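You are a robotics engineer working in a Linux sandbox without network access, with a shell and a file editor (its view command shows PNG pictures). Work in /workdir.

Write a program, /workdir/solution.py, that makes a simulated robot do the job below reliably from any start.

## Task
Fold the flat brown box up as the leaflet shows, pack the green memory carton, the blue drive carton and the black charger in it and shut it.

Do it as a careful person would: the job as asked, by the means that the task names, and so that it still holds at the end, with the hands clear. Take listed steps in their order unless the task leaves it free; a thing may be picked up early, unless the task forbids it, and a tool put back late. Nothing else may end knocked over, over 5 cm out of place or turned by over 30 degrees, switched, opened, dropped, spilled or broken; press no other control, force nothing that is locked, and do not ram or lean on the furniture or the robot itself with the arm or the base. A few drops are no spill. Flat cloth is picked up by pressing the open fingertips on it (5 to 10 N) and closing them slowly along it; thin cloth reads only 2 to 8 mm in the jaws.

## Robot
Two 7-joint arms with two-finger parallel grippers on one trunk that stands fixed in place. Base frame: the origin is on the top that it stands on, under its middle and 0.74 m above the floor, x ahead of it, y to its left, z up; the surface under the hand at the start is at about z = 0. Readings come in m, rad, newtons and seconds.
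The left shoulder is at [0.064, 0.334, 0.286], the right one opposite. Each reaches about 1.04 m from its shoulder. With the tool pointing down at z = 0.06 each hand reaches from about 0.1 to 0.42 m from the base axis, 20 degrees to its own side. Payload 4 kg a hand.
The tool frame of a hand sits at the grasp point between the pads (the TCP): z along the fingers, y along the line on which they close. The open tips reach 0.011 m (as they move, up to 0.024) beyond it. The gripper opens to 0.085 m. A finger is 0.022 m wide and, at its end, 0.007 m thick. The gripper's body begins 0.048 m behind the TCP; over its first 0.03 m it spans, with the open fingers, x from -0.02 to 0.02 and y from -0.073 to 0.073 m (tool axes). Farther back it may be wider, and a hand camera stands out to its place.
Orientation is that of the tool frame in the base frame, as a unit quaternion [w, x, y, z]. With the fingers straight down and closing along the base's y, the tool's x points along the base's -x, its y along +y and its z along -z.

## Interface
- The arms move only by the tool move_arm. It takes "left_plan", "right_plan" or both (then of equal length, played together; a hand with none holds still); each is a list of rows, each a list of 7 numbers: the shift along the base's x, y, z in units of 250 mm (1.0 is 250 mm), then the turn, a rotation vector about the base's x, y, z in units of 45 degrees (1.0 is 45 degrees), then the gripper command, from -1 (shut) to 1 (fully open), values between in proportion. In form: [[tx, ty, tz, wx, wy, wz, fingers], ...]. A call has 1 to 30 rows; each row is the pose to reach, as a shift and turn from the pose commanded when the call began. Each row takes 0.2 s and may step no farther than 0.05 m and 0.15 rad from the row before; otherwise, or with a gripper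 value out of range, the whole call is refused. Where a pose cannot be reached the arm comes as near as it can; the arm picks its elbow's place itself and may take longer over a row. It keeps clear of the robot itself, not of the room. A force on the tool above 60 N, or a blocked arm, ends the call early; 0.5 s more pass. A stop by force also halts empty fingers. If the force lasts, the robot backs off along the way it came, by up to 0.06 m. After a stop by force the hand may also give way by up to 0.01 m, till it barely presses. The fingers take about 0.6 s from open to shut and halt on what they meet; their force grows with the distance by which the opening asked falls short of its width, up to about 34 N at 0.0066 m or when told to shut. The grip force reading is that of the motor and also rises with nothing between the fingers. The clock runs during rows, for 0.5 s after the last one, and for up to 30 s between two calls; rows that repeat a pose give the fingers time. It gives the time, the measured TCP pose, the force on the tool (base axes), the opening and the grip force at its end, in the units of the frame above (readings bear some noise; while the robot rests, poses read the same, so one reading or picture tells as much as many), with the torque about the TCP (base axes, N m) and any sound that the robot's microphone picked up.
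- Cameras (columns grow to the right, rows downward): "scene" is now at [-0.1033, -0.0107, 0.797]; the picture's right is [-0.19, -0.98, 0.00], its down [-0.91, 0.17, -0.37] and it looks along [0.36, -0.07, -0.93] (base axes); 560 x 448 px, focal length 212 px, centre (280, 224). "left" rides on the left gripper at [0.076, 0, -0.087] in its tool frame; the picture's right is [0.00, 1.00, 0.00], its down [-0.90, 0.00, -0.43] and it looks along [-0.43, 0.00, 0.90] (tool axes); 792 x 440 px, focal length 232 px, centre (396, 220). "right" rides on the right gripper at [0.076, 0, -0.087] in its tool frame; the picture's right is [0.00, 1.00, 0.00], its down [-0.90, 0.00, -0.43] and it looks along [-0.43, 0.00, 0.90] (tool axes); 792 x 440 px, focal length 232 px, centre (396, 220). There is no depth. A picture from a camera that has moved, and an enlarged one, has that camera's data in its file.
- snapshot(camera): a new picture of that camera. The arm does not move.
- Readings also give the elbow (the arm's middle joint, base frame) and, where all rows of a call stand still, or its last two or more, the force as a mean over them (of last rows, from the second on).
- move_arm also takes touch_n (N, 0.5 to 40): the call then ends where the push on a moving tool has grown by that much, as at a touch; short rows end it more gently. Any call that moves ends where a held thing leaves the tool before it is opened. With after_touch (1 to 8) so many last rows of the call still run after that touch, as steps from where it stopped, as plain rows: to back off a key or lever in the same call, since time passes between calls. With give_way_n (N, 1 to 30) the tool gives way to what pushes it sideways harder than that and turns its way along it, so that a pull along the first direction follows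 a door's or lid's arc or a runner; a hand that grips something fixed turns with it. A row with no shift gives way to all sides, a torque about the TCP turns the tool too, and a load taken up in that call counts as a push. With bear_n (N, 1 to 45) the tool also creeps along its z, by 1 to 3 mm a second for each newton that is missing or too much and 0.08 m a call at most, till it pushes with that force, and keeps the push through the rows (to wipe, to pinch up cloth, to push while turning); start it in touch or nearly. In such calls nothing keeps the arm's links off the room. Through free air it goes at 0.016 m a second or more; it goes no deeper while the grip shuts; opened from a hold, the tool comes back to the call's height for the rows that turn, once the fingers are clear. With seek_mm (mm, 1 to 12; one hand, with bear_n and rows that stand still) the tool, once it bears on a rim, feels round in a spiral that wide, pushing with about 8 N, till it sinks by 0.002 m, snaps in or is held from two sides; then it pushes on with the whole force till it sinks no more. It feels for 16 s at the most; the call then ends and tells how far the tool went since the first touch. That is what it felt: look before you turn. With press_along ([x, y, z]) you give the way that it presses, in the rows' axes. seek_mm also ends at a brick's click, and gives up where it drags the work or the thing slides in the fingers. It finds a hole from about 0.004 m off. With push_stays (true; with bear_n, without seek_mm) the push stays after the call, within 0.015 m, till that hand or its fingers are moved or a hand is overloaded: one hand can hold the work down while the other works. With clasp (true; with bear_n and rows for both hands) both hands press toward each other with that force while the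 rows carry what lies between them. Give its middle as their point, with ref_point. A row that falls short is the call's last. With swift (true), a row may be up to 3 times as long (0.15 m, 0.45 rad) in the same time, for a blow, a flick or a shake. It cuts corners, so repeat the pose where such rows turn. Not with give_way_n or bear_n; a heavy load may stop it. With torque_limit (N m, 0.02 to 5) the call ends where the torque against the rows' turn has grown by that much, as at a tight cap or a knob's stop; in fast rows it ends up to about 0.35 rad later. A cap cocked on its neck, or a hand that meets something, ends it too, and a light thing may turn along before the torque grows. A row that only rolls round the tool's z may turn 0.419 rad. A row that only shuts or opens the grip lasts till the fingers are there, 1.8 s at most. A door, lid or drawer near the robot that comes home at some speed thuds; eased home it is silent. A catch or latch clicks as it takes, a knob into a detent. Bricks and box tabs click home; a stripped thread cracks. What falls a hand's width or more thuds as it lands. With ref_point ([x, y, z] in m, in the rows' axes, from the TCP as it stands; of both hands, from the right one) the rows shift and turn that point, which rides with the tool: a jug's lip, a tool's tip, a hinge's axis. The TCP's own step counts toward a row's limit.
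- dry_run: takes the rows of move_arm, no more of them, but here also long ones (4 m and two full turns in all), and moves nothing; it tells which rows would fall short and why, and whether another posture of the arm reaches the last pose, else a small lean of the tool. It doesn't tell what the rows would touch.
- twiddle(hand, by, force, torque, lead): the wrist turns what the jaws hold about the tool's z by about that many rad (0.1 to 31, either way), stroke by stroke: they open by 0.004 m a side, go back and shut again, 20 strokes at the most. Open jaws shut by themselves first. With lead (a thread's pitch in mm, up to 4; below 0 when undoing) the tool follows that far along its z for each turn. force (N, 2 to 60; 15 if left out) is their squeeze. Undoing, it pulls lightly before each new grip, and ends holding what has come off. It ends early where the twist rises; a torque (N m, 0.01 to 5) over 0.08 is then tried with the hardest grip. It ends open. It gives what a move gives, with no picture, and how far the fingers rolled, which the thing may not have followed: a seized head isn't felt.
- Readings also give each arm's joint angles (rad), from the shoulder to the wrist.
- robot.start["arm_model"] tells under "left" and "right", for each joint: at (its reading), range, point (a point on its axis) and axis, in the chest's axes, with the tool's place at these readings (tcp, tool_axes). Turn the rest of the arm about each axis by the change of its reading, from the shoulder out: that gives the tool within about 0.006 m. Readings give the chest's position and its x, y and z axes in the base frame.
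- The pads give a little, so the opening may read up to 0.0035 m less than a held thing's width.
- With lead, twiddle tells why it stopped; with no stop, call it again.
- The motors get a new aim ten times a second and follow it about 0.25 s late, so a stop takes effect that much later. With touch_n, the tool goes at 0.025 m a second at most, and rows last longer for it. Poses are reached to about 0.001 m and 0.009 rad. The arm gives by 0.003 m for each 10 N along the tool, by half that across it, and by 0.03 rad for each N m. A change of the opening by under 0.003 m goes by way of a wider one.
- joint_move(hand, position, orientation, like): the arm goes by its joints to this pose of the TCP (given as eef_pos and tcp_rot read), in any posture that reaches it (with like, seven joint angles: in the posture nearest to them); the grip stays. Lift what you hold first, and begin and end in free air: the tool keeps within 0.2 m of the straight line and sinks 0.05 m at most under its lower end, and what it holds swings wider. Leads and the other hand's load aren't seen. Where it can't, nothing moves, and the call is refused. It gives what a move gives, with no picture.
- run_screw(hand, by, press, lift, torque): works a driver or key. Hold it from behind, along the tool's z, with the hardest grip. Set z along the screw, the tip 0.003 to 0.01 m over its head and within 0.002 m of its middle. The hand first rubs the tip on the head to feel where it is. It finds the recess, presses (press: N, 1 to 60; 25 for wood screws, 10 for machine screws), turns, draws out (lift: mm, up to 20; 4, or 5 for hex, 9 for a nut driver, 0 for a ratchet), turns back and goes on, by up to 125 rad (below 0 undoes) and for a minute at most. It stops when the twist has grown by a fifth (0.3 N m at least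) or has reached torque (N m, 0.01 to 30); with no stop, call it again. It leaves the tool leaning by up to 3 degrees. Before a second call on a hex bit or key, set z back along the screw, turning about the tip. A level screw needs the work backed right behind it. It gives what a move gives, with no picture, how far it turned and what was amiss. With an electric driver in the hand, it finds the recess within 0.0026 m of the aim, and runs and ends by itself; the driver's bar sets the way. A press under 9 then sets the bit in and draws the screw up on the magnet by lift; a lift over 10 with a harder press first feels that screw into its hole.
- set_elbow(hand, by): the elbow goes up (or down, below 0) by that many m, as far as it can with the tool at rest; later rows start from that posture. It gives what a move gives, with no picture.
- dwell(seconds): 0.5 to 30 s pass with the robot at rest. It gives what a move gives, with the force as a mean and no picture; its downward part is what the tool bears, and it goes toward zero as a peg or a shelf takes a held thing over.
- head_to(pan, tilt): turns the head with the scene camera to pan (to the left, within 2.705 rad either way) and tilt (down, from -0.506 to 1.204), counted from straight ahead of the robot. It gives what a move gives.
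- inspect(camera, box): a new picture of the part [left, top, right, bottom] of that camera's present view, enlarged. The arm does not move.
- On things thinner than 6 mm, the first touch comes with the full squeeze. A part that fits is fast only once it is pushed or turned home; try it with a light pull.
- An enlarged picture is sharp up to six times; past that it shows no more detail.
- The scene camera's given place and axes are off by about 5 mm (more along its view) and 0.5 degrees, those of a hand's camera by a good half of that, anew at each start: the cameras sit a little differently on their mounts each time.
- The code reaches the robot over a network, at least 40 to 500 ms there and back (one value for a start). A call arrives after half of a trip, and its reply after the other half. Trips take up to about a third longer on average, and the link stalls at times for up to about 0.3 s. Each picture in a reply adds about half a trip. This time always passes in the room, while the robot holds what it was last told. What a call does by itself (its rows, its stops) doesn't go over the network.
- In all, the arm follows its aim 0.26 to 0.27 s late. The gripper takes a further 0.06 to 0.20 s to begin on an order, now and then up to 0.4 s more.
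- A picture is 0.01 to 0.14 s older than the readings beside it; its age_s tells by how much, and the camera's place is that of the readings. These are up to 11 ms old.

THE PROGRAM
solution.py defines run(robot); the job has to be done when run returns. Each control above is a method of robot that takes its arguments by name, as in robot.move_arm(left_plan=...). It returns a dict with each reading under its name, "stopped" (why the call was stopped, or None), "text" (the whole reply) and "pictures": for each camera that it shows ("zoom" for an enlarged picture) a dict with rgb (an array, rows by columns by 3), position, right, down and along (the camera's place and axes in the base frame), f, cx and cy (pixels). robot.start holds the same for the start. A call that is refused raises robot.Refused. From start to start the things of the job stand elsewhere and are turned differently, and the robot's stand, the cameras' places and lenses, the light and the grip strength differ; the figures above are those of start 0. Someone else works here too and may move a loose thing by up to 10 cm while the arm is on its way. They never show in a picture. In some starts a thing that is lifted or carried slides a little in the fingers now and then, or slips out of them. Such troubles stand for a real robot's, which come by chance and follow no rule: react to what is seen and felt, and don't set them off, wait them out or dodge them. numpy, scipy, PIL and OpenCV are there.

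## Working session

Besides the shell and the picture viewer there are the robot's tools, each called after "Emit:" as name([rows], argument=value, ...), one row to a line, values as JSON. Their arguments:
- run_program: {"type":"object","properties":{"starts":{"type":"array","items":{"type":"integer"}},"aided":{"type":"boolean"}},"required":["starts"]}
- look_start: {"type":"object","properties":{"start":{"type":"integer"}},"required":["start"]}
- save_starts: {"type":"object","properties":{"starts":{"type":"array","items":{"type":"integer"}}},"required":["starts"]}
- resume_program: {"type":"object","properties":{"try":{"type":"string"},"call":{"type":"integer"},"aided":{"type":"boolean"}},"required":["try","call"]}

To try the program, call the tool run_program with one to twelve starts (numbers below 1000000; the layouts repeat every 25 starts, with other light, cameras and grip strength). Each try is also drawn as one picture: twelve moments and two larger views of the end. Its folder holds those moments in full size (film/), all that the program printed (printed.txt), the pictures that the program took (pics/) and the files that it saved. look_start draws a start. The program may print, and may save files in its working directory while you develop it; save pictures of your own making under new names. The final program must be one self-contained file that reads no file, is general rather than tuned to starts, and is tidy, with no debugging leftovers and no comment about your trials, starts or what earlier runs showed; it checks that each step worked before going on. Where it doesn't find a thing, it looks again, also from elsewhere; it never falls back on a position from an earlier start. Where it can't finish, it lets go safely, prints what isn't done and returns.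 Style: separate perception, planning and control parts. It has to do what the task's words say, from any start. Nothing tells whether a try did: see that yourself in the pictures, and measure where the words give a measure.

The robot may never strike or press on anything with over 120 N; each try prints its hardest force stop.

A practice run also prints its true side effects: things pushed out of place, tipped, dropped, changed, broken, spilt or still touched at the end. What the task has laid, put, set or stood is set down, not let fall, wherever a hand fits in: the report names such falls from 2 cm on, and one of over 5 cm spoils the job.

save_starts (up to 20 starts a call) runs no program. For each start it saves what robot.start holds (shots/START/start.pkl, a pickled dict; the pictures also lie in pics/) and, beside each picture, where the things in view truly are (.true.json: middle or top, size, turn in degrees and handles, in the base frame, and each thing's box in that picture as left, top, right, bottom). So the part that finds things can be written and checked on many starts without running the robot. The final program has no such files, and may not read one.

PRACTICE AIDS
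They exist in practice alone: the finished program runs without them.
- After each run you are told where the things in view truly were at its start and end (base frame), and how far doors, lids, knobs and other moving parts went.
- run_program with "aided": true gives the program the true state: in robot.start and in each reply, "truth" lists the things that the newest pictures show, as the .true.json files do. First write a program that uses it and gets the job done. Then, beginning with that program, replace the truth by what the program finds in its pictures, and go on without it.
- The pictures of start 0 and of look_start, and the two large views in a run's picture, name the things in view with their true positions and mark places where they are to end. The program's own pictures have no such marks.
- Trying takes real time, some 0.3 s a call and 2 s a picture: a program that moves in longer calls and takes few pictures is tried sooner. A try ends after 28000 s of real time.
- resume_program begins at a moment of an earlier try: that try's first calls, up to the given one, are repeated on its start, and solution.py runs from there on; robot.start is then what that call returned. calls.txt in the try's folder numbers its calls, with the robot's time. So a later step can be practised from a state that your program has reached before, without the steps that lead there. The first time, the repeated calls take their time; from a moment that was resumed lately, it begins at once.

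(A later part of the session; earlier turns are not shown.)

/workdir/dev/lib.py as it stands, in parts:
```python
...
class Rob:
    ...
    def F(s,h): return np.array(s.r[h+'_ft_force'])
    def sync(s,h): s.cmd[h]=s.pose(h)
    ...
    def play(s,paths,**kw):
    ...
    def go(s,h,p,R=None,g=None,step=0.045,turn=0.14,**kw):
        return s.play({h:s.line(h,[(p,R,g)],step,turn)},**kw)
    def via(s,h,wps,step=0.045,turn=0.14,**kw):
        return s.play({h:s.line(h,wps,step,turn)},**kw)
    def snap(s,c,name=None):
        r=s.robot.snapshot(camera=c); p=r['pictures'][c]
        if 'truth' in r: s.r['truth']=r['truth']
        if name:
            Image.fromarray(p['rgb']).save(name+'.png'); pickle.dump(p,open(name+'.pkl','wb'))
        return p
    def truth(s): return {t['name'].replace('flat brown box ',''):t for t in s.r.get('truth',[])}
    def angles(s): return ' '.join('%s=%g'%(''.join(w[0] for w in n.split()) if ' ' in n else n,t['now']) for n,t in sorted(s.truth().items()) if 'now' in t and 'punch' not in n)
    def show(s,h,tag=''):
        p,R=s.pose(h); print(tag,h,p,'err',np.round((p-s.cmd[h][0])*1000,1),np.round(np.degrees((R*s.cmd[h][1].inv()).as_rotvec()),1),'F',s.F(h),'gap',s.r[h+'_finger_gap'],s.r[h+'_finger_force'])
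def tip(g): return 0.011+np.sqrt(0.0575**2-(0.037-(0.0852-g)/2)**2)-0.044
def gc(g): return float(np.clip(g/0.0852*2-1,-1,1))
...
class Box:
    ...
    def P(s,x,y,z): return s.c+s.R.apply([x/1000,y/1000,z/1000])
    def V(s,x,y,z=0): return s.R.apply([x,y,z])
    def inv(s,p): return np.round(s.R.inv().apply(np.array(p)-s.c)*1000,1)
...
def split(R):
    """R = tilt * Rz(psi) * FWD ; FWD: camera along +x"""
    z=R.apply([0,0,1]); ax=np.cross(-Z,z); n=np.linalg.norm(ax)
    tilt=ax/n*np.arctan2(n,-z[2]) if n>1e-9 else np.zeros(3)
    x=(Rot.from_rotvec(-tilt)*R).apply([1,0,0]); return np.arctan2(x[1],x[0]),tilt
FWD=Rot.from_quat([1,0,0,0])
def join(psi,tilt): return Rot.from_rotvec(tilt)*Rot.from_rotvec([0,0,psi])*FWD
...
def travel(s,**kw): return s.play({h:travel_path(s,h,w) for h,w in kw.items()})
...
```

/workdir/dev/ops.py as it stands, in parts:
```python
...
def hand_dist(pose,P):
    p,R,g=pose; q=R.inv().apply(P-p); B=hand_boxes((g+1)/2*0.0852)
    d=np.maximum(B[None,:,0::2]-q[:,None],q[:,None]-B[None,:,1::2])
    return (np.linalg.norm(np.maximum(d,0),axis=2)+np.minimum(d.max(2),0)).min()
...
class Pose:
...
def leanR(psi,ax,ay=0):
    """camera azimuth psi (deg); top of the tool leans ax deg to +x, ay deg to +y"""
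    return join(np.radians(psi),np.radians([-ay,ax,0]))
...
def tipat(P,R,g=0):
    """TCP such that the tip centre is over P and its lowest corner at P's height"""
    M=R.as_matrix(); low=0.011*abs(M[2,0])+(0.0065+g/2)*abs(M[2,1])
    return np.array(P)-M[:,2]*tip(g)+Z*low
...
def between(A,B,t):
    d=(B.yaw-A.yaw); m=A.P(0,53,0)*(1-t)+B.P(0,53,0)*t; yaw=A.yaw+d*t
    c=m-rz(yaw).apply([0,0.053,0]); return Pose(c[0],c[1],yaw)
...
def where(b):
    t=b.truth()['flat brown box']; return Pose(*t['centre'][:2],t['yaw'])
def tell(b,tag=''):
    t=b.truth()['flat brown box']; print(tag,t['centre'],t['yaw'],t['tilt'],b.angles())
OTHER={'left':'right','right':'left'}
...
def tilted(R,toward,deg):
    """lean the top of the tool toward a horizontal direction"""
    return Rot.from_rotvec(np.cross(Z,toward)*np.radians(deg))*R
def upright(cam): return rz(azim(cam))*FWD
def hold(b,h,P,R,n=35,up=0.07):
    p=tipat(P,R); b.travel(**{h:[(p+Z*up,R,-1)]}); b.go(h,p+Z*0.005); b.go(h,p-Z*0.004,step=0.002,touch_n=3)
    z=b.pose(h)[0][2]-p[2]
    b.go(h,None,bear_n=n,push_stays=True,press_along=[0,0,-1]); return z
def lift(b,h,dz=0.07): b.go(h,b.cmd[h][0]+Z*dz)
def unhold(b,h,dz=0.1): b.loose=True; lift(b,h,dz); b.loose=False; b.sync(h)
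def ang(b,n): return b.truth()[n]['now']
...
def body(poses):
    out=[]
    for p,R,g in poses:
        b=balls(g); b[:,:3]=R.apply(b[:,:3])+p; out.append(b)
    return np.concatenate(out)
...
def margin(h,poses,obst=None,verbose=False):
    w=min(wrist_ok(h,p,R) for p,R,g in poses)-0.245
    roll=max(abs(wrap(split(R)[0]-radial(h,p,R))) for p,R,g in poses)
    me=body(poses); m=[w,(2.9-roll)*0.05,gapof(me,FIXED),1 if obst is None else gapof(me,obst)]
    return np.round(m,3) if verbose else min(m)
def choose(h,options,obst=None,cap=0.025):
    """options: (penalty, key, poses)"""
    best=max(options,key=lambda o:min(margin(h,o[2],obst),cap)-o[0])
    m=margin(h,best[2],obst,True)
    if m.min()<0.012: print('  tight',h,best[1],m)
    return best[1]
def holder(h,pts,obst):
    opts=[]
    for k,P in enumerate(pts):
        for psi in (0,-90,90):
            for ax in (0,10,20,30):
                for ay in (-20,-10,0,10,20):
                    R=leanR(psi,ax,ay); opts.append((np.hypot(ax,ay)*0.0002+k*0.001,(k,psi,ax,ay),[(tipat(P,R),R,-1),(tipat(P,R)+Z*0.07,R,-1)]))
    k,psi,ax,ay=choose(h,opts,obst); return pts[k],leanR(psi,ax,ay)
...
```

Emit:
run_program(starts=[7], aided=true)

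```text
start 7: the program ran to its end; ended at 226 s after 76 calls; force stops 0; side effects: none; picture: runs/023_start7/film.png
truly, at the start (base frame, m): flat brown box middle [0.209, 0.06, 0.002], turned 96.0 degrees; green memory carton middle [0.183, -0.207, 0.009], turned -156.0 degrees; flat brown box inside top [0.207, 0.06, 0.003], turned 96.0 degrees; blue drive carton middle [0.061, -0.209, 0.009], turned -80.0 degrees; black charger middle [0.19, 0.451, 0.012], turned -146.0 degrees; flat brown box left front ear middle [0.313, -0.053, 0.002], turned to -0.0 degrees (shut 90.0, open 0.0); flat brown box inner wall middle [0.349, 0.075, 0.002], turned to -0.0 degrees (shut 90.0, open 0.0); flat brown box wall top middle [0.324, 0.072, 0.002], turned to -0.0 degrees (shut 90.0, open 0.0); flat brown box left side middle [0.222, -0.063, 0.002], turned to 0.0 degrees (shut 90.0, open 0.0); flat brown box front wall middle [0.298, 0.07, 0.002], turned to -0.0 degrees (shut 90.0, open 0.0); flat brown box right front ear middle [0.287, 0.193, 0.002], turned to -0.0 degrees (shut 90.0, open 0.0)
truly, at the end (base frame, m): flat brown box middle [0.208, 0.065, 0.002], turned 97.0 degrees; green memory carton middle [0.183, -0.207, 0.009], turned -156.0 degrees; flat brown box inside top [0.206, 0.065, 0.003], turned 97.0 degrees; blue drive carton middle [0.061, -0.209, 0.009], turned -80.0 degrees; black charger middle [0.19, 0.451, 0.012], turned -146.0 degrees; flat brown box right side middle [0.195, 0.169, 0.024], turned to 81.9 degrees (shut 90.0, open 0.0); flat brown box right front ear middle [0.268, 0.15, 0.028], turned to 77.0 degrees (shut 90.0, open 0.0); flat brown box right back ear middle [0.133, 0.136, 0.027], turned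 to 83.8 degrees (shut 90.0, open 0.0); flat brown box front wall middle [0.297, 0.076, 0.002], turned to 0.0 degrees (shut 90.0, open 0.0); flat brown box back wall middle [0.119, 0.054, 0.002], turned to 0.0 degrees (shut 90.0, open 0.0); flat brown box wall top middle [0.322, 0.079, 0.002], turned to -0.0 degrees (shut 90.0, open 0.0); flat brown box left front ear middle [0.28, -0.012, 0.034], turned to 91.9 degrees (shut 90.0, open 0.0); flat brown box left back ear middle [0.158, -0.03, 0.033], turned to 94.1 degrees (shut 90.0, open 0.0); flat brown box inner wall middle [0.348, 0.082, 0.002], turned to -0.0 degrees (shut 90.0, open 0.0); flat brown box left side middle [0.221, -0.045, 0.022], turned to 65.1 degrees (shut 90.0, open 0.0); flat brown box lid middle [0.036, 0.044, 0.002], turned to -0.0 degrees (shut 90.0, open 0.0)
truly, parts that move: flat brown box left front ear turns from 90 (shut) to 0 (open) degrees: -0 at the start, -1.9 to 154.1 on the way, 91.9 at the end; flat brown box inner wall turns from 90 (shut) to 0 (open) degrees: -0 at the start, -0 to -0 on the way, -0 at the end; flat brown box wall top turns from 90 (shut) to 0 (open) degrees: -0 at the start, -0 to -0 on the way, -0 at the end; flat brown box left side turns from 90 (shut) to 0 (open) degrees: 0 at the start, 0 to 135.3 on the way, 65.1 at the end; flat brown box front wall turns from 90 (shut) to 0 (open) degrees: -0 at the start, -0 to -0 on the way, 0 at the end; flat brown box right front ear turns from 90 (shut) to 0 (open) degrees: -0 at the start, -6.8 to 148.5 on the way, 77 at the end; flat brown box right side turns from 90 (shut) to 0 (open) degrees: 0 at the start, 0 to 137.7 on the way, 81.9 at the end; flat brown box right back ear turns from 90 (shut) to 0 (open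) degrees: 0 at the start, -6.8 to 147.4 on the way, 83.8 at the end
z -0.0002 lean 24 push [22.6 -2.1  2.2] 34.0 136.5 [ 3.5 -0.9  7.8] 137.7 [ 2.4 -0.9  6.1] rest 81.6
 [0.209, 0.059, 0.002] 96.0 0 bw=0 fw=0 iw=-0 lbe=0.1 lfe=0 ls=0.1 lid=-0 rbe=-0.7 rfe=-0.7 rs=81.6 wt=-0
z -0.0009 lean 12 push [-13.   -2.1   3.1] 30.3 134.7 [-4.1  0.1  2.9] 135.2 [-4.  -0.8  2.4] 135.2 [-3.6 -0.4  2.9] 135.3 [-3.3 -0.1  3.1] rest 80.5
 [0.208, 0.061, 0.002] 96.0 0 bw=0.1 fw=0 iw=-0 lbe=-1.3 lfe=-1.3 ls=80.5 lid=-0.1 rbe=-0.7 rfe=-0.7 rs=81.6 wt=-0
(10, 0) (30, -10)   tight right (0, -90, 0, -20) [0.035 0.017 0.067 0.008]
right front ear 148.5 78.9 [ 0.6  0.  -0.4] rest 84.7 77.9
right back ear 147.4 78.3 [-0.3 -0.2  1.1] rest 83.9 74.0
 [0.208, 0.061, 0.002] 96.0 0 bw=0.1 fw=0 iw=-0 lbe=-1.3 lfe=-1.3 ls=80.5 lid=-0.1 rbe=83.9 rfe=84.7 rs=74 wt=-0
(10, 0) (25, -10) left front ear 153.9 75.6 [ 0.2 -1.4 -0.7] rest 92.0 75.2
left back ear 158.3 72.1 [-0.   0.6  0.3] rest 94.1 65.0
 [0.208, 0.065, 0.002] 97.0 0 bw=0 fw=0 iw=-0 lbe=94.1 lfe=91.9 ls=65.1 lid=-0 rbe=83.8 rfe=77 rs=81.9 wt=-0
```

```bash
cd /workdir
cat >> dev/ops.py <<'E'
def pinchat(P,R,g): return np.array(P)-R.apply([0,0,tip(g)])
def carry(b,A,G,h,s,lean,cam=-1,z=22,x=104):
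    def pose(B,dz=0):
        R=tilted(upright(B.V(0,cam)),B.V(0,-1),lean); return pinchat(B.P(s*x,0,z),R,0.003)+Z*dz,R
    way=[pose(between(A,G,t)) for t in np.linspace(0,1,int(max(abs(G.yaw-A.yaw)/5,8))+1)]
    print('carry',margin(h,[(p,R,-1) for p,R in way],None,True))
    g=gc(0.04); b.travel(**{h:[(*pose(A,0.06),g)]}); b.go(h,way[0][0]); b.go(h,None,None,-1)
    b.play({h:[(p,R,-1) for p,R in way]}); b.go(h,None,None,g); lift(b,h,0.07)
def edge_lift(b,B,h,R,X,f,hinge,L,pre,angles,r):
    def at(y,z): return tipat(B.P(X,f*(y+11),z),R)
    def arc(a,r): return at(hinge+r*np.cos(np.radians(a)),r*np.sin(np.radians(a))-0.5)
    e=hinge+L
    b.travel(**{h:[(at(e+8,70),R,-1)]}); b.via(h,[(at(e+8,6),)]); b.sync(h); b.go(h,at(e+8,-0.6),R,step=0.003)
    b.go(h,at(e-pre,-0.5),step=0.004); print('push',B.R.inv().apply(b.F(h)).round(1),end=' ')
    b.play({h:[(arc(a,L-pre-(L-pre-r)*k/(len(angles)-1)),R,-1) for k,a in enumerate(angles)]}); print(b.angles())
    return arc
E
cat > solution.py <<'E'
import sys; sys.path.insert(0,'/workdir/dev')
from ops import *
def run(robot):
    b=Rob(robot); A=where(b); G=Pose(0.235,-0.04,0)
    b.travel(right=[([0.33,-0.25,0.25],FWD,-1)])
    carry(b,A,G,'left',1,22); b.travel(left=[([0.33,0.2,0.2],FWD,-1)]); b.snap('scene'); tell(b)
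    B=where(b); h='right'; X=25
    R=tilted(upright(B.V(0,-1)),B.V(1,0),14)
    hold(b,'left',B.P(X,30,3),leanR(0,10,15))
    arc=edge_lift(b,B,h,R,X,-1,66.4,95.1,7,np.linspace(2,30,12),86)
    for a0,a1 in((30,60),(60,85),(85,100)):
        b.play({h:[(arc(a,84),R,-1) for a in np.linspace(a0,a1,6)]}); print(b.angles(),b.F(h))
    b.play({h:[(arc(a,84),R,-1) for a in np.linspace(100,50,6)]}); lift(b,h); tell(b); b.snap('right','a')
E
```

```text
(no output)
```

Emit:
resume_program(try="runs/023_start7", call=76, aided=true)

```text
start 7: the program ran to its end; ended at 239 s after 5 calls; force stops 0; side effects: spares box right side is still touched; picture: runs/024_start7/film.png
truly, at the start (base frame, m): flat brown box middle [0.209, 0.06, 0.002], turned 96.0 degrees; green memory carton middle [0.183, -0.207, 0.009], turned -156.0 degrees; flat brown box inside top [0.207, 0.06, 0.003], turned 96.0 degrees; blue drive carton middle [0.061, -0.209, 0.009], turned -80.0 degrees; black charger middle [0.19, 0.451, 0.012], turned -146.0 degrees; flat brown box left front ear middle [0.313, -0.053, 0.002], turned to -0.0 degrees (shut 90.0, open 0.0); flat brown box inner wall middle [0.349, 0.075, 0.002], turned to -0.0 degrees (shut 90.0, open 0.0); flat brown box wall top middle [0.324, 0.072, 0.002], turned to -0.0 degrees (shut 90.0, open 0.0); flat brown box left side middle [0.222, -0.063, 0.002], turned to 0.0 degrees (shut 90.0, open 0.0); flat brown box front wall middle [0.298, 0.07, 0.002], turned to -0.0 degrees (shut 90.0, open 0.0); flat brown box right front ear middle [0.287, 0.193, 0.002], turned to -0.0 degrees (shut 90.0, open 0.0)
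truly, at the end (base frame, m): flat brown box middle [0.239, -0.04, 0.002], turned 5.0 degrees; green memory carton middle [0.137, -0.212, 0.009], turned -158.0 degrees; flat brown box inside top [0.238, -0.039, 0.003], turned 5.0 degrees; blue drive carton middle [0.061, -0.209, 0.009], turned -80.0 degrees; black charger middle [0.19, 0.451, 0.012], turned -146.0 degrees; flat brown box right side middle [0.34, -0.031, 0.024], turned to 89.7 degrees (shut 90.0, open 0.0); flat brown box right front ear middle [0.318, -0.103, 0.024], turned to 77.6 degrees (shut 90.0, open 0.0); flat brown box front wall middle [0.247, -0.129, 0.002], turned to 0.4 degrees (shut 90.0, open 0.0); flat brown box back wall middle [0.23, 0.048, 0.002], turned to -0.2 degrees (shut 90.0, open 0.0); flat brown box wall top middle [0.249, -0.155, 0.002], turned to -0.0 degrees (shut 90.0, open 0.0); flat brown box inner wall middle [0.251, -0.18, 0.002], turned to -0.0 degrees (shut 90.0, open 0.0); flat brown box left front ear middle [0.168, -0.11, 0.028], turned to 91.6 degrees (shut 90.0, open 0.0); flat brown box right lid wing middle [0.336, 0.145, 0.002], turned to 0.2 degrees (shut 90.0, open 0.0); flat brown box left side middle [0.134, -0.05, 0.024], turned to 80.9 degrees (shut 90.0, open 0.0); flat brown box lid middle [0.223, 0.132, 0.002], turned to 0.2 degrees (shut 90.0, open 0.0); flat brown box left back ear middle [0.138, 0.036, 0.026], turned to 28.5 degrees (shut 90.0, open 0.0)
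truly, parts that move: flat brown box left front ear turns from 90 (shut) to 0 (open) degrees: -0 at the start, -2.5 to 154.6 on the way, 91.6 at the end; flat brown box inner wall turns from 90 (shut) to 0 (open) degrees: -0 at the start, -0 to -0 on the way, -0 at the end; flat brown box wall top turns from 90 (shut) to 0 (open) degrees: -0 at the start, -0 to -0 on the way, -0 at the end; flat brown box left side turns from 90 (shut) to 0 (open) degrees: 0 at the start, 0 to 135.6 on the way, 80.9 at the end; flat brown box front wall turns from 90 (shut) to 0 (open) degrees: -0 at the start, -0 to 0.5 on the way, 0.4 at the end; flat brown box right front ear turns from 90 (shut) to 0 (open) degrees: -0 at the start, -6.8 to 149.5 on the way, 77.6 at the end; flat brown box right side turns from 90 (shut) to 0 (open) degrees: 0 at the start, 0 to 137.7 on the way, 89.7 at the end; flat brown box right back ear turns from 90 (shut) to 0 (open) degrees: 0 at the start, -6.7 to 147.2 on the way, 83.5 at the end
carry [0.026 0.108 0.099 1.   ]
SHORT left [ 0.3403 -0.0383  0.0433] err [ 1.3 10.8 -1.3] [0.4 0.1 5.3] F [ 0.2 -0.1  0.5] gap 0.003 22.5
[ 0.62  1.1  -0.83  1.37  0.81  1.44 -0.11]  , tilt: [0.154, 1.201]
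```

```bash
cd /workdir; tail -7 runs/024_start7/calls.txt; ls runs/024_start7/film; python - <<'E'
from PIL import Image
import glob
fs=sorted(glob.glob('runs/024_start7/film/*.png'))
ims=[Image.open(f).crop((120,110,400,330)).resize((420,330)) for f in fs]
W=Image.new('RGB',(420*4,330*3))
for i,im in enumerate(ims): W.paste(im,(420*(i%4),330*(i//4)))
W.save('/tmp/v.png')
E
```

```text
75 225.1 s snapshot
76 225.2 s snapshot
77 226.2 s move_arm
78 228.9 s move_arm
79 230.0 s move_arm
80 231.2 s move_arm
81 238.8 s move_arm
00_0s.png
01_11s.png
02_22s.png
03_43s.png
04_55s.png
05_74s.png
06_132s.png
07_150s.png
08_172s.png
09_197s.png
10_225s.png
11_239s.png
```

View /tmp/v.png

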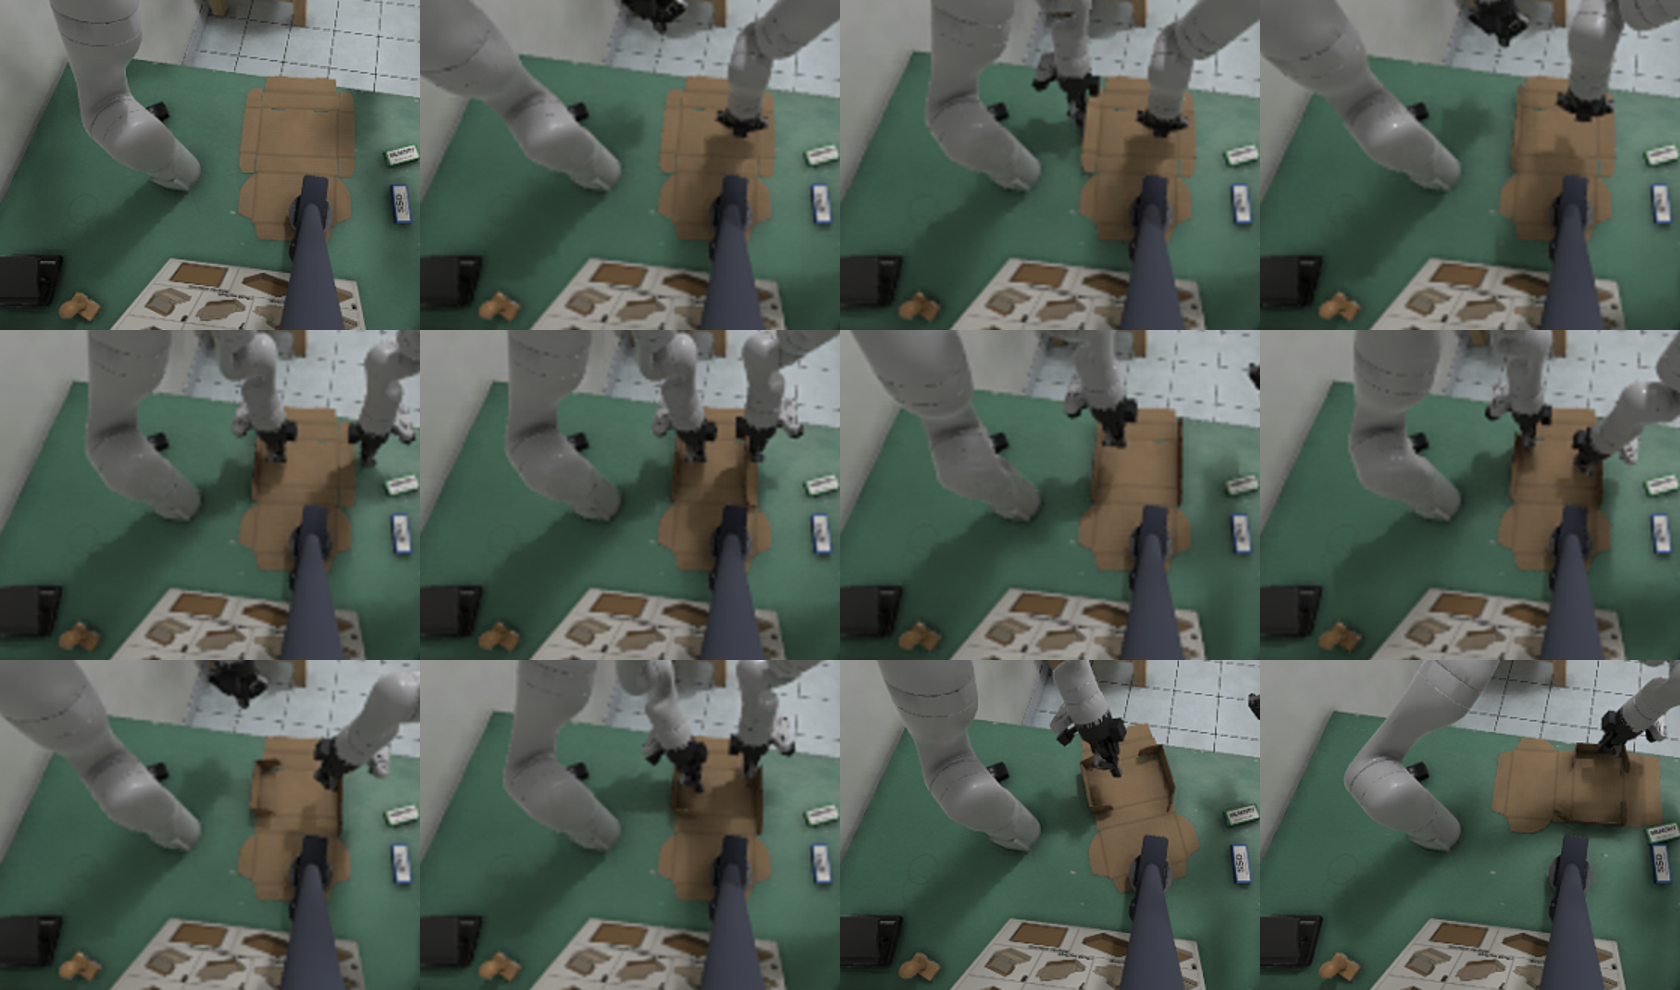

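```bash
cd /workdir; cat >> dev/ops.py <<'E'
def ear_path(B,s,f,top=150,side=80,r=40,zt=9,l0=0,l1=14,ax=0):
    hx=101.5+(zt+6)/np.tan(np.radians(side)); hy=-63.3 if f<0 else 62.5
    def at(a,z=zt):
        k=np.clip(a/top,0,1)
        R=tilted(tilted(upright(B.V(s*np.cos(0.45*k),-f*np.sin(0.45*k))),B.V(-s,0),l0+(l1-l0)*k),np.array([1,0,0]),ax)
        M=(B.R.inv()*R).as_matrix()
        a=np.radians(a); d=np.array([-s*np.sin(a),f*np.cos(a),0]); n=np.array([s*np.cos(a),f*np.sin(a),0])
        w=1.5+11*abs(n@M[:,0])+9*abs(n@M[:,1])
        q=np.array([s*hx,hy,z])+d*r+n*w; return (tipat(B.P(*q),R),R,-1)
    return at
def park(b,h): b.travel(**{h:[([0.34,0.3 if h=='left' else -0.3,0.22],FWD,-1)]})
def run_ear(b,B,s,f,h,wait,top=150):
    o=OTHER[h]; name=('left','right')[s>0]+(' front',' back')[f>0]+' ear'; side=name.split()[0]+' side'
    def poses(k): at=ear_path(B,s,f,top,l0=k[0],ax=k[1]); return [at(-35,75),at(-35),at(40),at(90),at(top),at(60,70)]
    k=choose(h,[(l0*0.0004+ax*0.0006,(l0,ax),poses((l0,ax))) for l0 in(0,5,10,15) for ax in(0,5,10,15)],cap=0.015)
    at=ear_path(B,s,f,top,l0=k[0],ax=k[1]); print(k,end=' ')
    b.travel(**{h:[at(-35,85)]})
    P,R=holder(o,[B.P(-s*x,-f*y,3) for x,y in((55,20),(40,20),(55,0),(40,0))],body(poses(k))); hold(b,o,P,R,20)
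    b.via(h,[at(-35)])
    b.play({h:[at(a) for a in np.linspace(-28,top,20)]}); print(name,ang(b,name),ang(b,side),B.R.inv().apply(b.F(h)).round(1),end=' ')
    b.r=b.robot.dwell(seconds=wait)
    b.play({h:[at(a) for a in np.linspace(top,55,10)]}); lift(b,h,0.07); print('rest',ang(b,name),ang(b,side))
    unhold(b,o)
E
cat > solution.py <<'E'
import sys; sys.path.insert(0,'/workdir/dev')
from ops import *
def run(robot):
    b=Rob(robot); b.snap('scene'); tell(b)
    park(b,'right'); A=where(b); carry(b,A,Pose(0.24,0,90),'left',1,22); b.snap('scene'); tell(b)
    for s,h in ((1,'left'),(-1,'right')):
        for f in (-1,1): run_ear(b,where(b),s,f,h,5); 
        tell(b)
    park(b,'right'); carry(b,where(b),Pose(0.235,-0.04,0),'left',1,16); park(b,'left'); b.snap('scene'); tell(b)
E
cat runs/023_start7/calls.txt | sed -n 30,46p
```

```text
30 94.3 s dwell
31 124.9 s dwell
32 127.1 s move_arm
33 128.3 s move_arm
34 129.6 s move_arm
35 132.6 s move_arm
36 132.7 s snapshot
37 134.0 s move_arm
38 137.4 s move_arm
39 138.4 s move_arm
40 140.0 s move_arm
41 140.8 s move_arm
42 141.6 s move_arm
43 142.8 s move_arm
44 146.9 s move_arm
45 150.5 s dwell
46 152.7 s move_arm
```

Emit:
resume_program(try="runs/023_start7", call=36, aided=true)

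```text
start 7: the program ran to its end; ended at 259 s after 62 calls; force stops 0; side effects: none; picture: runs/025_start7/film.png
truly, at the start (base frame, m): flat brown box middle [0.209, 0.06, 0.002], turned 96.0 degrees; green memory carton middle [0.183, -0.207, 0.009], turned -156.0 degrees; flat brown box inside top [0.207, 0.06, 0.003], turned 96.0 degrees; blue drive carton middle [0.061, -0.209, 0.009], turned -80.0 degrees; black charger middle [0.19, 0.451, 0.012], turned -146.0 degrees; flat brown box left front ear middle [0.313, -0.053, 0.002], turned to -0.0 degrees (shut 90.0, open 0.0); flat brown box inner wall middle [0.349, 0.075, 0.002], turned to -0.0 degrees (shut 90.0, open 0.0); flat brown box wall top middle [0.324, 0.072, 0.002], turned to -0.0 degrees (shut 90.0, open 0.0); flat brown box left side middle [0.222, -0.063, 0.002], turned to 0.0 degrees (shut 90.0, open 0.0); flat brown box front wall middle [0.298, 0.07, 0.002], turned to -0.0 degrees (shut 90.0, open 0.0); flat brown box right front ear middle [0.287, 0.193, 0.002], turned to -0.0 degrees (shut 90.0, open 0.0)
truly, at the end (base frame, m): flat brown box middle [0.237, -0.041, 0.002], turned 0.0 degrees; green memory carton middle [0.123, -0.208, 0.009], turned -169.0 degrees; flat brown box inside top [0.237, -0.039, 0.003], turned 0.0 degrees; blue drive carton middle [0.056, -0.21, 0.009], turned -79.0 degrees; black charger middle [0.19, 0.451, 0.012], turned -146.0 degrees; flat brown box lid flap middle [0.236, 0.212, 0.002], turned to -0.0 degrees (shut 90.0, open 0.0); flat brown box right front ear middle [0.317, -0.117, 0.027], turned to 62.9 degrees (shut 90.0, open 0.0); flat brown box inner wall middle [0.238, -0.181, 0.002], turned to -0.0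 degrees (shut 90.0, open 0.0); flat brown box right lid wing middle [0.351, 0.136, 0.002], turned to 0.0 degrees (shut 90.0, open 0.0); flat brown box wall top middle [0.238, -0.156, 0.002], turned to -0.0 degrees (shut 90.0, open 0.0); flat brown box lid middle [0.237, 0.132, 0.002], turned to 0.0 degrees (shut 90.0, open 0.0); flat brown box front wall middle [0.238, -0.13, 0.002], turned to 0.1 degrees (shut 90.0, open 0.0); screw rack middle [0.19, -0.455, 0.007], turned 90.0 degrees; flat brown box right side middle [0.342, -0.04, 0.024], turned to 82.1 degrees (shut 90.0, open 0.0); flat brown box left front ear middle [0.159, -0.108, 0.029], turned to 83.2 degrees (shut 90.0, open 0.0); flat brown box right back ear middle [0.317, 0.026, 0.027], turned to 82.5 degrees (shut 90.0, open 0.0)
truly, parts that move: flat brown box left front ear turns from 90 (shut) to 0 (open) degrees: -0 at the start, -2.5 to 144 on the way, 83.2 at the end; flat brown box inner wall turns from 90 (shut) to 0 (open) degrees: -0 at the start, -0 to -0 on the way, -0 at the end; flat brown box wall top turns from 90 (shut) to 0 (open) degrees: -0 at the start, -0 to -0 on the way, -0 at the end; flat brown box left side turns from 90 (shut) to 0 (open) degrees: 0 at the start, 0 to 135.6 on the way, 77.9 at the end; flat brown box front wall turns from 90 (shut) to 0 (open) degrees: -0 at the start, -0 to 0.2 on the way, 0.1 at the end; flat brown box right front ear turns from 90 (shut) to 0 (open) degrees: -0 at the start, -6.8 to 148.5 on the way, 62.9 at the end; flat brown box right side turns from 90 (shut) to 0 (open) degrees: 0 at the start, 0 to 137.7 on the way, 82.1 at the end; flat brown box right back ear turns from 90 (shut) to 0 (open) degrees: 0 at the start, -6.7 to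 151.6 on the way, 82.5 at the end
 [0.208, 0.061, 0.002] 96.0 0 bw=0.1 fw=0 iw=-0 lbe=-1.2 lfe=-1.2 ls=80.7 lid=-0.1 rbe=-0.7 rfe=-0.7 rs=81.5 wt=-0
carry [0.061 0.113 0.13  1.   ]
 [0.239, 0.003, 0.002] 90.0 0 bw=-0.1 fw=0.1 iw=-0 lfe=-1.1 ls=80.5 lid=0 rbe=-0.7 rfe=-0.7 rlw=-0 rs=81.7 wt=-0
  tight left (0, 10) [0.133 0.    0.15  1.   ]
(0, 10) right front ear 148.1 79.5 [ 0.1 -0.6 -0.3] rest 86.6 79.3
(5, 10) right back ear 151.6 80.9 [-0.5  0.9  0.2] rest 82.5 74.4
 [0.239, 0.003, 0.002] 90.0 0 bw=0 fw=0.1 lbe=-1.2 lfe=-1.1 ls=71.5 lid=-0 rbe=82.5 rfe=86.6 rlw=-0 rs=74.4 wt=-0
  tight right (0, 10) [0.136 0.    0.148 1.   ]
(0, 10) left front ear 144.0 79.5 [ 0.  -0.4  0.2] rest 83.5 78.9
(5, 10) left back ear 149.8 80.0 [0.8 0.4 0.2] rest 86.9 78.0
 [0.238, 0.003, 0.002] 90.0 0 bw=0 fw=0.2 lbe=86.9 lfe=83.5 llw=0.1 ls=78 lid=0 rbe=82.5 rfe=62.5 rs=82 wt=-0
carry [0.11  0.11  0.165 1.   ]
 [0.237, -0.041, 0.002] 0.0 0 bw=-0 fw=0.1 iw=-0 lfe=83.2 lid=0 lf=-0 rfe=62.9 rlw=0 rs=82.1 wt=-0
```

```bash
cd /workdir; cat >> dev/ops.py <<'E'
PAN={'base':(None,None,None,[(-101.5,-66.4),(101.5,-66.4),(101.5,66.4),(-101.5,66.4)]),
 'front wall':('base',(0,-66.4),(-1,0),[(-101.5,-66.4),(101.5,-66.4),(101.5,-111.7),(-101.5,-111.7)]),
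 'wall top':('front wall',(0,-111.7),(-1,0),[(-101.5,-111.7),(101.5,-111.7),(97.5,-118.8),(-97.5,-118.8)]),
 'inner wall':('wall top',(0,-118.8),(-1,0),[(-97.5,-118.8),(97.5,-118.8),(97.5,-161.5),(-97.5,-161.5)]),
 'back wall':('base',(0,66.4),(1,0),[(-101.5,66.4),(101.5,66.4),(101.5,111.7),(-101.5,111.7)]),
 'lid':('back wall',(0,111.7),(1,0),[(-97,111.7),(97,111.7),(97,234.7),(-97,234.7)]),
 'lid flap':('lid',(0,234.7),(1,0),[(-89.5,234.7),(89.5,234.7),(80.5,271),(-80.5,271)])}
for s_,n_ in((-1,'left'),(1,'right')):
    m_=lambda P:[(s_*x,y) for x,y in P]
    PAN[n_+' side']=('base',(s_*101.5,0),(0,-s_),m_([(101.5,-63.3),(146.5,-63.3),(146.5,62.5),(101.5,62.5)]))
    PAN[n_+' front ear']=(n_+' side',(0,-63.3),(-1,0),m_([(104,-63.3),(144.4,-63.3),(144.4,-122),(104,-122)]))
    PAN[n_+' back ear']=(n_+' side',(0,62.5),(1,0),m_([(104,62.5),(144.4,62.5),(144.4,96),(133.5,116),(104,116)]))
    PAN[n_+' lid wing']=('lid',(s_*97,0),(0,-s_),m_([(97,115),(120,135),(133,160),(133,213),(97,228)]))
def panel_T(name,ang):
    par,h,ax,poly=PAN[name]
    if par is None: return np.eye(3),np.zeros(3)
    Rp,tp=panel_T(par,ang); R=Rot.from_rotvec(np.radians(ang.get(name,0))*np.array([*ax,0.])).as_matrix(); c=np.array([*h,1.5])
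    return Rp@R,Rp@(c-R@c)+tp
def panel_pts(B,ang,names=None,step=9):
    import cv2
    out=[]
    for n in names or PAN:
        poly=np.array(PAN[n][3],float); P=[a+(c-a)*t for a,c in zip(poly,np.roll(poly,1,0)) for t in np.arange(0,1,step/np.linalg.norm(c-a))]
        lo,hi=poly.min(0),poly.max(0)
        P+=[(x,y) for x in np.arange(lo[0]+9,hi[0],18) for y in np.arange(lo[1]+9,hi[1],18) if cv2.pointPolygonTest(poly.astype('f4'),(x,y),False)>0]
        R,t=panel_T(n,ang); Q=np.c_[np.array(P),np.full(len(P),1.5)]@R.T+t; out.append(Q[Q[:,2]>8])
    Q=np.concatenate(out); return B.R.apply(Q/1000)+B.c
def angs(b): return {n:t['now'] for n,t in b.truth().items() if 'now' in t}
def holder(h,pts,obst,card=None):
    opts=[]
    for k,P in enumerate(pts):
        for psi in (0,-90,90):
            for ax in (0,10,20,30):
                for ay in (-20,-10,0,10,20):
                    R=leanR(psi,ax,ay); ps=[(tipat(P,R),R,-1),(tipat(P,R)+Z*0.07,R,-1)]
                    pen=0 if card is None or not len(card) else max(0,0.012-hand_dist(ps[0],card))
                    opts.append((np.hypot(ax,ay)*0.0002+k*0.001+3*pen,(k,psi,ax,ay),ps))
    k,psi,ax,ay=choose(h,opts,obst); return pts[k],leanR(psi,ax,ay)
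E
cat > solution.py <<'E'
import sys; sys.path.insert(0,'/workdir/dev')
from ops import *
def run(robot):
    b=Rob(robot); b.snap('scene')
    B=where(b); h='right'; X=25
    R=tilted(upright(B.V(0,-1)),B.V(1,0),14)
    hold(b,'left',B.P(X,25,3),leanR(0,5,15))
    b.snap('left')
    arc=edge_lift(b,B,h,R,X,-1,66.4,95.1,7,np.linspace(2,30,12),86)
    for a0,a1 in((30,60),(60,85),(85,100),(100,112)):
        b.play({h:[(arc(a,84),R,-1) for a in np.linspace(a0,a1,6)]}); print(b.angles(),b.F(h))
    b.snap('left','a')
    b.play({h:[(arc(a,84),R,-1) for a in np.linspace(112,50,6)]}); lift(b,h); tell(b); b.snap('left','b')
E
```

```text
(no output)
```

Emit:
resume_program(try="runs/025_start7", call=98, aided=true)

```text
start 7: the program ran to its end; ended at 286 s after 19 calls; force stops 0; side effects: spares box is still touched; picture: runs/026_start7/film.png
truly, at the start (base frame, m): flat brown box middle [0.209, 0.06, 0.002], turned 96.0 degrees; green memory carton middle [0.183, -0.207, 0.009], turned -156.0 degrees; flat brown box inside top [0.207, 0.06, 0.003], turned 96.0 degrees; blue drive carton middle [0.061, -0.209, 0.009], turned -80.0 degrees; black charger middle [0.19, 0.451, 0.012], turned -146.0 degrees; flat brown box left front ear middle [0.313, -0.053, 0.002], turned to -0.0 degrees (shut 90.0, open 0.0); flat brown box inner wall middle [0.349, 0.075, 0.002], turned to -0.0 degrees (shut 90.0, open 0.0); flat brown box wall top middle [0.324, 0.072, 0.002], turned to -0.0 degrees (shut 90.0, open 0.0); flat brown box left side middle [0.222, -0.063, 0.002], turned to 0.0 degrees (shut 90.0, open 0.0); flat brown box front wall middle [0.298, 0.07, 0.002], turned to -0.0 degrees (shut 90.0, open 0.0); flat brown box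 right front ear middle [0.287, 0.193, 0.002], turned to -0.0 degrees (shut 90.0, open 0.0)
truly, at the end (base frame, m): flat brown box middle [0.239, -0.04, 0.001], turned 0.0 degrees; green memory carton middle [0.124, -0.207, 0.009], turned -168.0 degrees; flat brown box inside top [0.239, -0.038, 0.003], turned 0.0 degrees; blue drive carton middle [0.057, -0.209, 0.009], turned -78.0 degrees; black charger middle [0.19, 0.451, 0.012], turned -146.0 degrees; flat brown box right back ear middle [0.32, 0.026, 0.028], turned to 84.4 degrees (shut 90.0, open 0.0); flat brown box back wall middle [0.239, 0.049, 0.001], turned to 0.2 degrees (shut 90.0, open 0.0); flat brown box right side middle [0.345, -0.04, 0.024], turned to 79.9 degrees (shut 90.0, open 0.0); flat brown box left back ear middle [0.156, 0.026, 0.03], turned to 83.1 degrees (shut 90.0, open 0.0); flat brown box right front ear middle [0.321, -0.118, 0.028], turned to 59.9 degrees (shut 90.0, open 0.0); flat brown box front wall middle [0.239, -0.129, 0.003], turned to 2.7 degrees (shut 90.0, open 0.0); flat brown box left side middle [0.132, -0.04, 0.023], turned to 74.4 degrees (shut 90.0, open 0.0); flat brown box left front ear middle [0.159, -0.107, 0.031], turned to 83.2 degrees (shut 90.0, open 0.0); flat brown box lid middle [0.239, 0.133, 0.002], turned to -0.0 degrees (shut 90.0, open 0.0); flat brown box wall top middle [0.239, -0.155, 0.005], turned to 16.6 degrees (shut 90.0, open 0.0); flat brown box inner wall middle [0.239, -0.179, 0.013], turned to -1.2 degrees (shut 90.0, open 0.0)
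truly, parts that move: flat brown box left front ear turns from 90 (shut) to 0 (open) degrees: -0 at the start, -1.2 to 144.1 on the way, 83.2 at the end; flat brown box inner wall turns from 90 (shut) to 0 (open) degrees: -0 at the start, -1.3 to 14.8 on the way, -1.2 at the end; flat brown box wall top turns from 90 (shut) to 0 (open) degrees: -0 at the start, -0 to 31.8 on the way, 16.6 at the end; flat brown box left side turns from 90 (shut) to 0 (open) degrees: 0 at the start, 0 to 80.7 on the way, 74.4 at the end; flat brown box front wall turns from 90 (shut) to 0 (open) degrees: -0 at the start, -0 to 6.7 on the way, 2.7 at the end; flat brown box right front ear turns from 90 (shut) to 0 (open) degrees: -0 at the start, -0.7 to 148.4 on the way, 59.9 at the end; flat brown box right side turns from 90 (shut) to 0 (open) degrees: 81.5 at the start, 73.1 to 91.4 on the way, 79.9 at the end; flat brown box right back ear turns from 90 (shut) to 0 (open) degrees: -0.7 at the start, -0.7 to 151.8 on the way, 84.4 at the end
push [  2.3 -20.4   5.2] bw=0.2 fw=6.7 iw=14.8 lbe=83.1 lfe=83.2 ls=74.4 lid=-0 rbe=84.4 rfe=59 rs=82 wt=31.8
bw=0.2 fw=2.7 iw=-1.3 lbe=83.1 lfe=83.2 ls=74.4 lid=-0 rbe=84.4 rfe=59.9 rs=79.9 wt=16.6 [ 0.2 -0.4  0.6]
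bw=0.2 fw=2.7 iw=-1.2 lbe=83.1 lfe=83.2 ls=74.4 lid=-0 rbe=84.4 rfe=59.9 rs=79.9 wt=16.6 [0.7 0.6 0.7]
bw=0.2 fw=2.7 iw=-1.2 lbe=83.1 lfe=83.2 ls=74.4 lid=-0 rbe=84.4 rfe=59.9 rs=79.9 wt=16.6 [-0.4  0.3 -0.6]
bw=0.2 fw=2.7 iw=-1.2 lbe=83.1 lfe=83.2 ls=74.4 lid=-0 rbe=84.4 rfe=59.9 rs=79.9 wt=16.6 [ 0.3 -0.5  0.7]
 [0.239, -0.04, 0.001] 0.0 0 bw=0.2 fw=2.7 iw=-1.2 lbe=83.1 lfe=83.2 ls=74.4 lid=-0 rbe=84.4 rfe=59.9 rs=79.9 wt=16.6
```

```bash
cd /workdir; cat >> dev/ops.py <<'E'
def corner_pose(B,out,along,hinge,lean):
    """pose whose near bottom corner (narrow side) is d beyond the hinge point, z high, leaning lam outward"""
    def at(d,z,lam=0):
        R=tilted(tilted(upright(out),out,lam),along,lean)
        P=hinge+out*d/1000+Z*(z/1000+0.0065*abs(np.sin(np.radians(lean))))
        return (P-R.apply([-0.011,0,tip(0)]),R,-1)
    return at
def preload(b,h,at,L,out,force):
    b.travel(**{h:[at(L+8,70)]}); b.via(h,[at(L+8,6)]); b.sync(h); b.via(h,[at(L+8,-0.6)],step=0.003)
    d=L-3; f0=b.F(h)@out
    for i in range(5):
        b.via(h,[at(d,-0.5)],step=0.003); f=b.F(h)@out-f0; print('d %.1f f %.1f'%(d,f),end='; ')
        if f>force-2: break
        d-=min(4,(force-f)/2.5)
    return L-d
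def brief(b,*names): T=b.truth(); print(' '.join('%s=%g'%(''.join(w[0] for w in n.split()),T[n]['now']) for n in names if n in T),end='; ')
FRONT=('front wall','wall top','inner wall')
E
cat > solution.py <<'E'
import sys; sys.path.insert(0,'/workdir/dev')
from ops import *
def run(robot):
    b=Rob(robot); b.snap('scene')
    B=where(b); h='right'; X=25
    hold(b,'left',B.P(X,20,3),leanR(0,5,15))
    b.snap('left'); out=B.V(0,-1)
    at=corner_pose(B,out,B.V(1,0),B.P(X,-66.4,0),14)
    pre=preload(b,h,at,95.1,out,12); L=95.1-pre
    for w in ((L-0.7,10,0),(L-3,20,8),(70,22,25),(60,32,35),(48,42,35),(30,40,35),(15,40,30),(0,39,25),(-5,39,25)):
        b.via(h,[at(*w)],step=0.004,turn=0.07); print(w,end=' '); brief(b,*FRONT,'right front ear','right side'); print(b.F(h))
    b.snap('left','a'); robot.dwell(seconds=5)
    b.via(h,[at(45,40,35),at(70,60,35)],step=0.01); lift(b,h); tell(b); b.snap('left','b')
E
```

```text
(no output)
```

Emit:
resume_program(try="runs/025_start7", call=98, aided=true)

```text
start 7: the program ran to its end; ended at 293 s after 24 calls; force stops 0; side effects: spares box is still touched; picture: runs/027_start7/film.png
truly, at the start (base frame, m): flat brown box middle [0.209, 0.06, 0.002], turned 96.0 degrees; green memory carton middle [0.183, -0.207, 0.009], turned -156.0 degrees; flat brown box inside top [0.207, 0.06, 0.003], turned 96.0 degrees; blue drive carton middle [0.061, -0.209, 0.009], turned -80.0 degrees; black charger middle [0.19, 0.451, 0.012], turned -146.0 degrees; flat brown box left front ear middle [0.313, -0.053, 0.002], turned to -0.0 degrees (shut 90.0, open 0.0); flat brown box inner wall middle [0.349, 0.075, 0.002], turned to -0.0 degrees (shut 90.0, open 0.0); flat brown box wall top middle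 [0.324, 0.072, 0.002], turned to -0.0 degrees (shut 90.0, open 0.0); flat brown box left side middle [0.222, -0.063, 0.002], turned to 0.0 degrees (shut 90.0, open 0.0); flat brown box front wall middle [0.298, 0.07, 0.002], turned to -0.0 degrees (shut 90.0, open 0.0); flat brown box right front ear middle [0.287, 0.193, 0.002], turned to -0.0 degrees (shut 90.0, open 0.0)
truly, at the end (base frame, m): flat brown box middle [0.241, -0.038, 0.001], turned 0.0 degrees; green memory carton middle [0.125, -0.207, 0.009], turned -168.0 degrees; flat brown box inside top [0.241, -0.036, 0.003], turned 0.0 degrees; blue drive carton middle [0.058, -0.209, 0.009], turned -78.0 degrees; black charger middle [0.19, 0.451, 0.012], turned -146.0 degrees; flat brown box right back ear middle [0.32, 0.028, 0.027], turned to 84.4 degrees (shut 90.0, open 0.0); flat brown box back wall middle [0.24, 0.051, 0.001], turned to 0.2 degrees (shut 90.0, open 0.0); flat brown box right side middle [0.345, -0.038, 0.024], turned to 82.0 degrees (shut 90.0, open 0.0); flat brown box right front ear middle [0.318, -0.108, 0.028], turned to 75.3 degrees (shut 90.0, open 0.0); flat brown box left back ear middle [0.157, 0.028, 0.03], turned to 83.1 degrees (shut 90.0, open 0.0); flat brown box front wall middle [0.241, -0.127, 0.002], turned to 0.1 degrees (shut 90.0, open 0.0); flat brown box inner wall middle [0.241, -0.169, 0.02], turned to 55.9 degrees (shut 90.0, open 0.0); flat brown box left side middle [0.133, -0.038, 0.023], turned to 74.4 degrees (shut 90.0, open 0.0); flat brown box left front ear middle [0.16, -0.105, 0.031], turned to 83.2 degrees (shut 90.0, open 0.0); flat brown box wall top middle [0.241, -0.153, 0.002], turned to -0.8 degrees (shut 90.0, open 0.0); flat brown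 box lid middle [0.24, 0.135, 0.002], turned to -0.1 degrees (shut 90.0, open 0.0)
truly, parts that move: flat brown box left front ear turns from 90 (shut) to 0 (open) degrees: -0 at the start, -0 to 83.2 on the way, 83.2 at the end; flat brown box inner wall turns from 90 (shut) to 0 (open) degrees: -0 at the start, -0 to 130.6 on the way, 55.9 at the end; flat brown box wall top turns from 90 (shut) to 0 (open) degrees: -0 at the start, -0.8 to 9.5 on the way, -0.8 at the end; flat brown box left side turns from 90 (shut) to 0 (open) degrees: 0 at the start, 0 to 74.4 on the way, 74.4 at the end; flat brown box front wall turns from 90 (shut) to 0 (open) degrees: -0 at the start, -0.3 to 5 on the way, 0.1 at the end; flat brown box right front ear turns from 90 (shut) to 0 (open) degrees: -0 at the start, -0 to 75.3 on the way, 75.3 at the end; flat brown box lid flap turns from 90 (shut) to 0 (open) degrees: -0 at the start, -0 to -0 on the way, -0 at the end; flat brown box right lid wing turns from 90 (shut) to 0 (open) degrees: 0 at the start, 0 to 0 on the way, 0 at the end
d 92.1 f 12.4; (91.39999999999999, 10, 0) fw=3.6 wt=3 iw=2.6 rfe=59 rs=82; [  0.9 -11.3   0.7]
(89.1, 20, 8) fw=4.2 wt=8.8 iw=8.3 rfe=59 rs=82; [  0.2 -12.1   1.5]
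(70, 22, 25) fw=-0.3 wt=8.4 iw=32 rfe=59 rs=82; [ -0.7 -32.6  20.5]
(60, 32, 35) fw=-0.3 wt=1.9 iw=66.7 rfe=59 rs=82; [  0.4 -14.5  24.7]
(48, 42, 35) fw=0.5 wt=7.6 iw=85.2 rfe=59 rs=82; [ 0.4 -1.7  1.7]
(30, 40, 35) fw=4.5 wt=9.5 iw=105.8 rfe=59 rs=82; [ 0.7 -3.1  1.7]
(15, 40, 30) fw=5 wt=9.1 iw=120.5 rfe=71.9 rs=82; [ 0.  -1.7  1. ]
(0, 39, 25) fw=4.2 wt=8.2 iw=130.6 rfe=74.4 rs=82; [-1.2 -2.5  2.1]
(-5, 39, 25) fw=0.3 wt=0.1 iw=79.1 rfe=75.3 rs=82; [-1.   0.4  0.8]
 [0.241, -0.038, 0.001] 0.0 0 bw=0.2 fw=0.1 iw=55.9 lbe=83.1 lfe=83.2 ls=74.4 lid=-0.1 rbe=84.4 rfe=75.3 rs=82 wt=-0.8
```

```bash
cd /workdir
cat >> dev/ops.py <<'E'
def jaw_pose(B,X,lean,cam=1):
    """hand closing along box Y; lam leans its top toward the front; (y,z) = middle between the tips"""
    def at(y,z,lam,g):
        R=tilted(tilted(upright(B.V(cam,0)),B.V(0,-1),lam),B.V(1,0),lean)
        return (B.P(X,y,z)-R.apply([0,0,tip(max(g,0.003))]),R,gc(g))
    return at
def sd(a): return np.sin(np.radians(a))
def cd(a): return np.cos(np.radians(a))
E
cat > solution.py <<'E'
import sys; sys.path.insert(0,'/workdir/dev')
from ops import *
def run(robot):
    b=Rob(robot); b.snap('scene')
    B=where(b); h='right'; X=25
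    hold(b,'left',B.P(X,22,3),leanR(0,5,22))
    b.snap('left'); out=B.V(0,-1)
    at=corner_pose(B,out,B.V(1,0),B.P(X,-111.7,0),14)
    pre=preload(b,h,at,49.8,out,9); L=49.8-pre
    for a0,a1 in((3,20),(20,40),(40,62)):
        b.play({h:[at((L-a/15)*cd(a),(L-a/15)*sd(a)-0.5-a/20) for a in np.linspace(a0,a1,6)]}); brief(b,*FRONT); print(b.F(h))
    b.r=robot.dwell(seconds=2)
    b.via(h,[at(60,36),at(60,70)],step=0.01); brief(b,*FRONT)
    J=jaw_pose(B,X,14); r=26
    def arc(F,lam,g,back=0): return J(-66.4-45.3*cd(F)-(r+back)*sd(lam),1.5+45.3*sd(F)+(r+back)*cd(lam),lam,g)
    print(margin(h,[arc(0,35,0.04),arc(95,0,0)],None,True))
    b.travel(right=[arc(0,35,0.04,60)]); b.via(h,[arc(0,35,0.04)],step=0.015); brief(b,*FRONT); print(b.F(h))
    b.via(h,[arc(0,35,0)]); brief(b,*FRONT); b.show(h)
    for a0,a1 in((0,30),(30,60),(60,85),(85,97)):
        b.play({h:[arc(a,35*(1-a/90),0) for a in np.linspace(a0,a1,6)]}); brief(b,*FRONT,'right front ear','right side','left side'); print(b.F(h))
    b.snap('left','a'); b.r=robot.dwell(seconds=6)
    b.play({h:[arc(a,90-a,0) for a in np.linspace(95,55,8)]}); print(b.F(h))
    b.via(h,[arc(55,35,0.03)]); b.via(h,[arc(55,35,0.03,50)]); tell(b); b.snap('left','b')
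E
```

```text
(no output)
```

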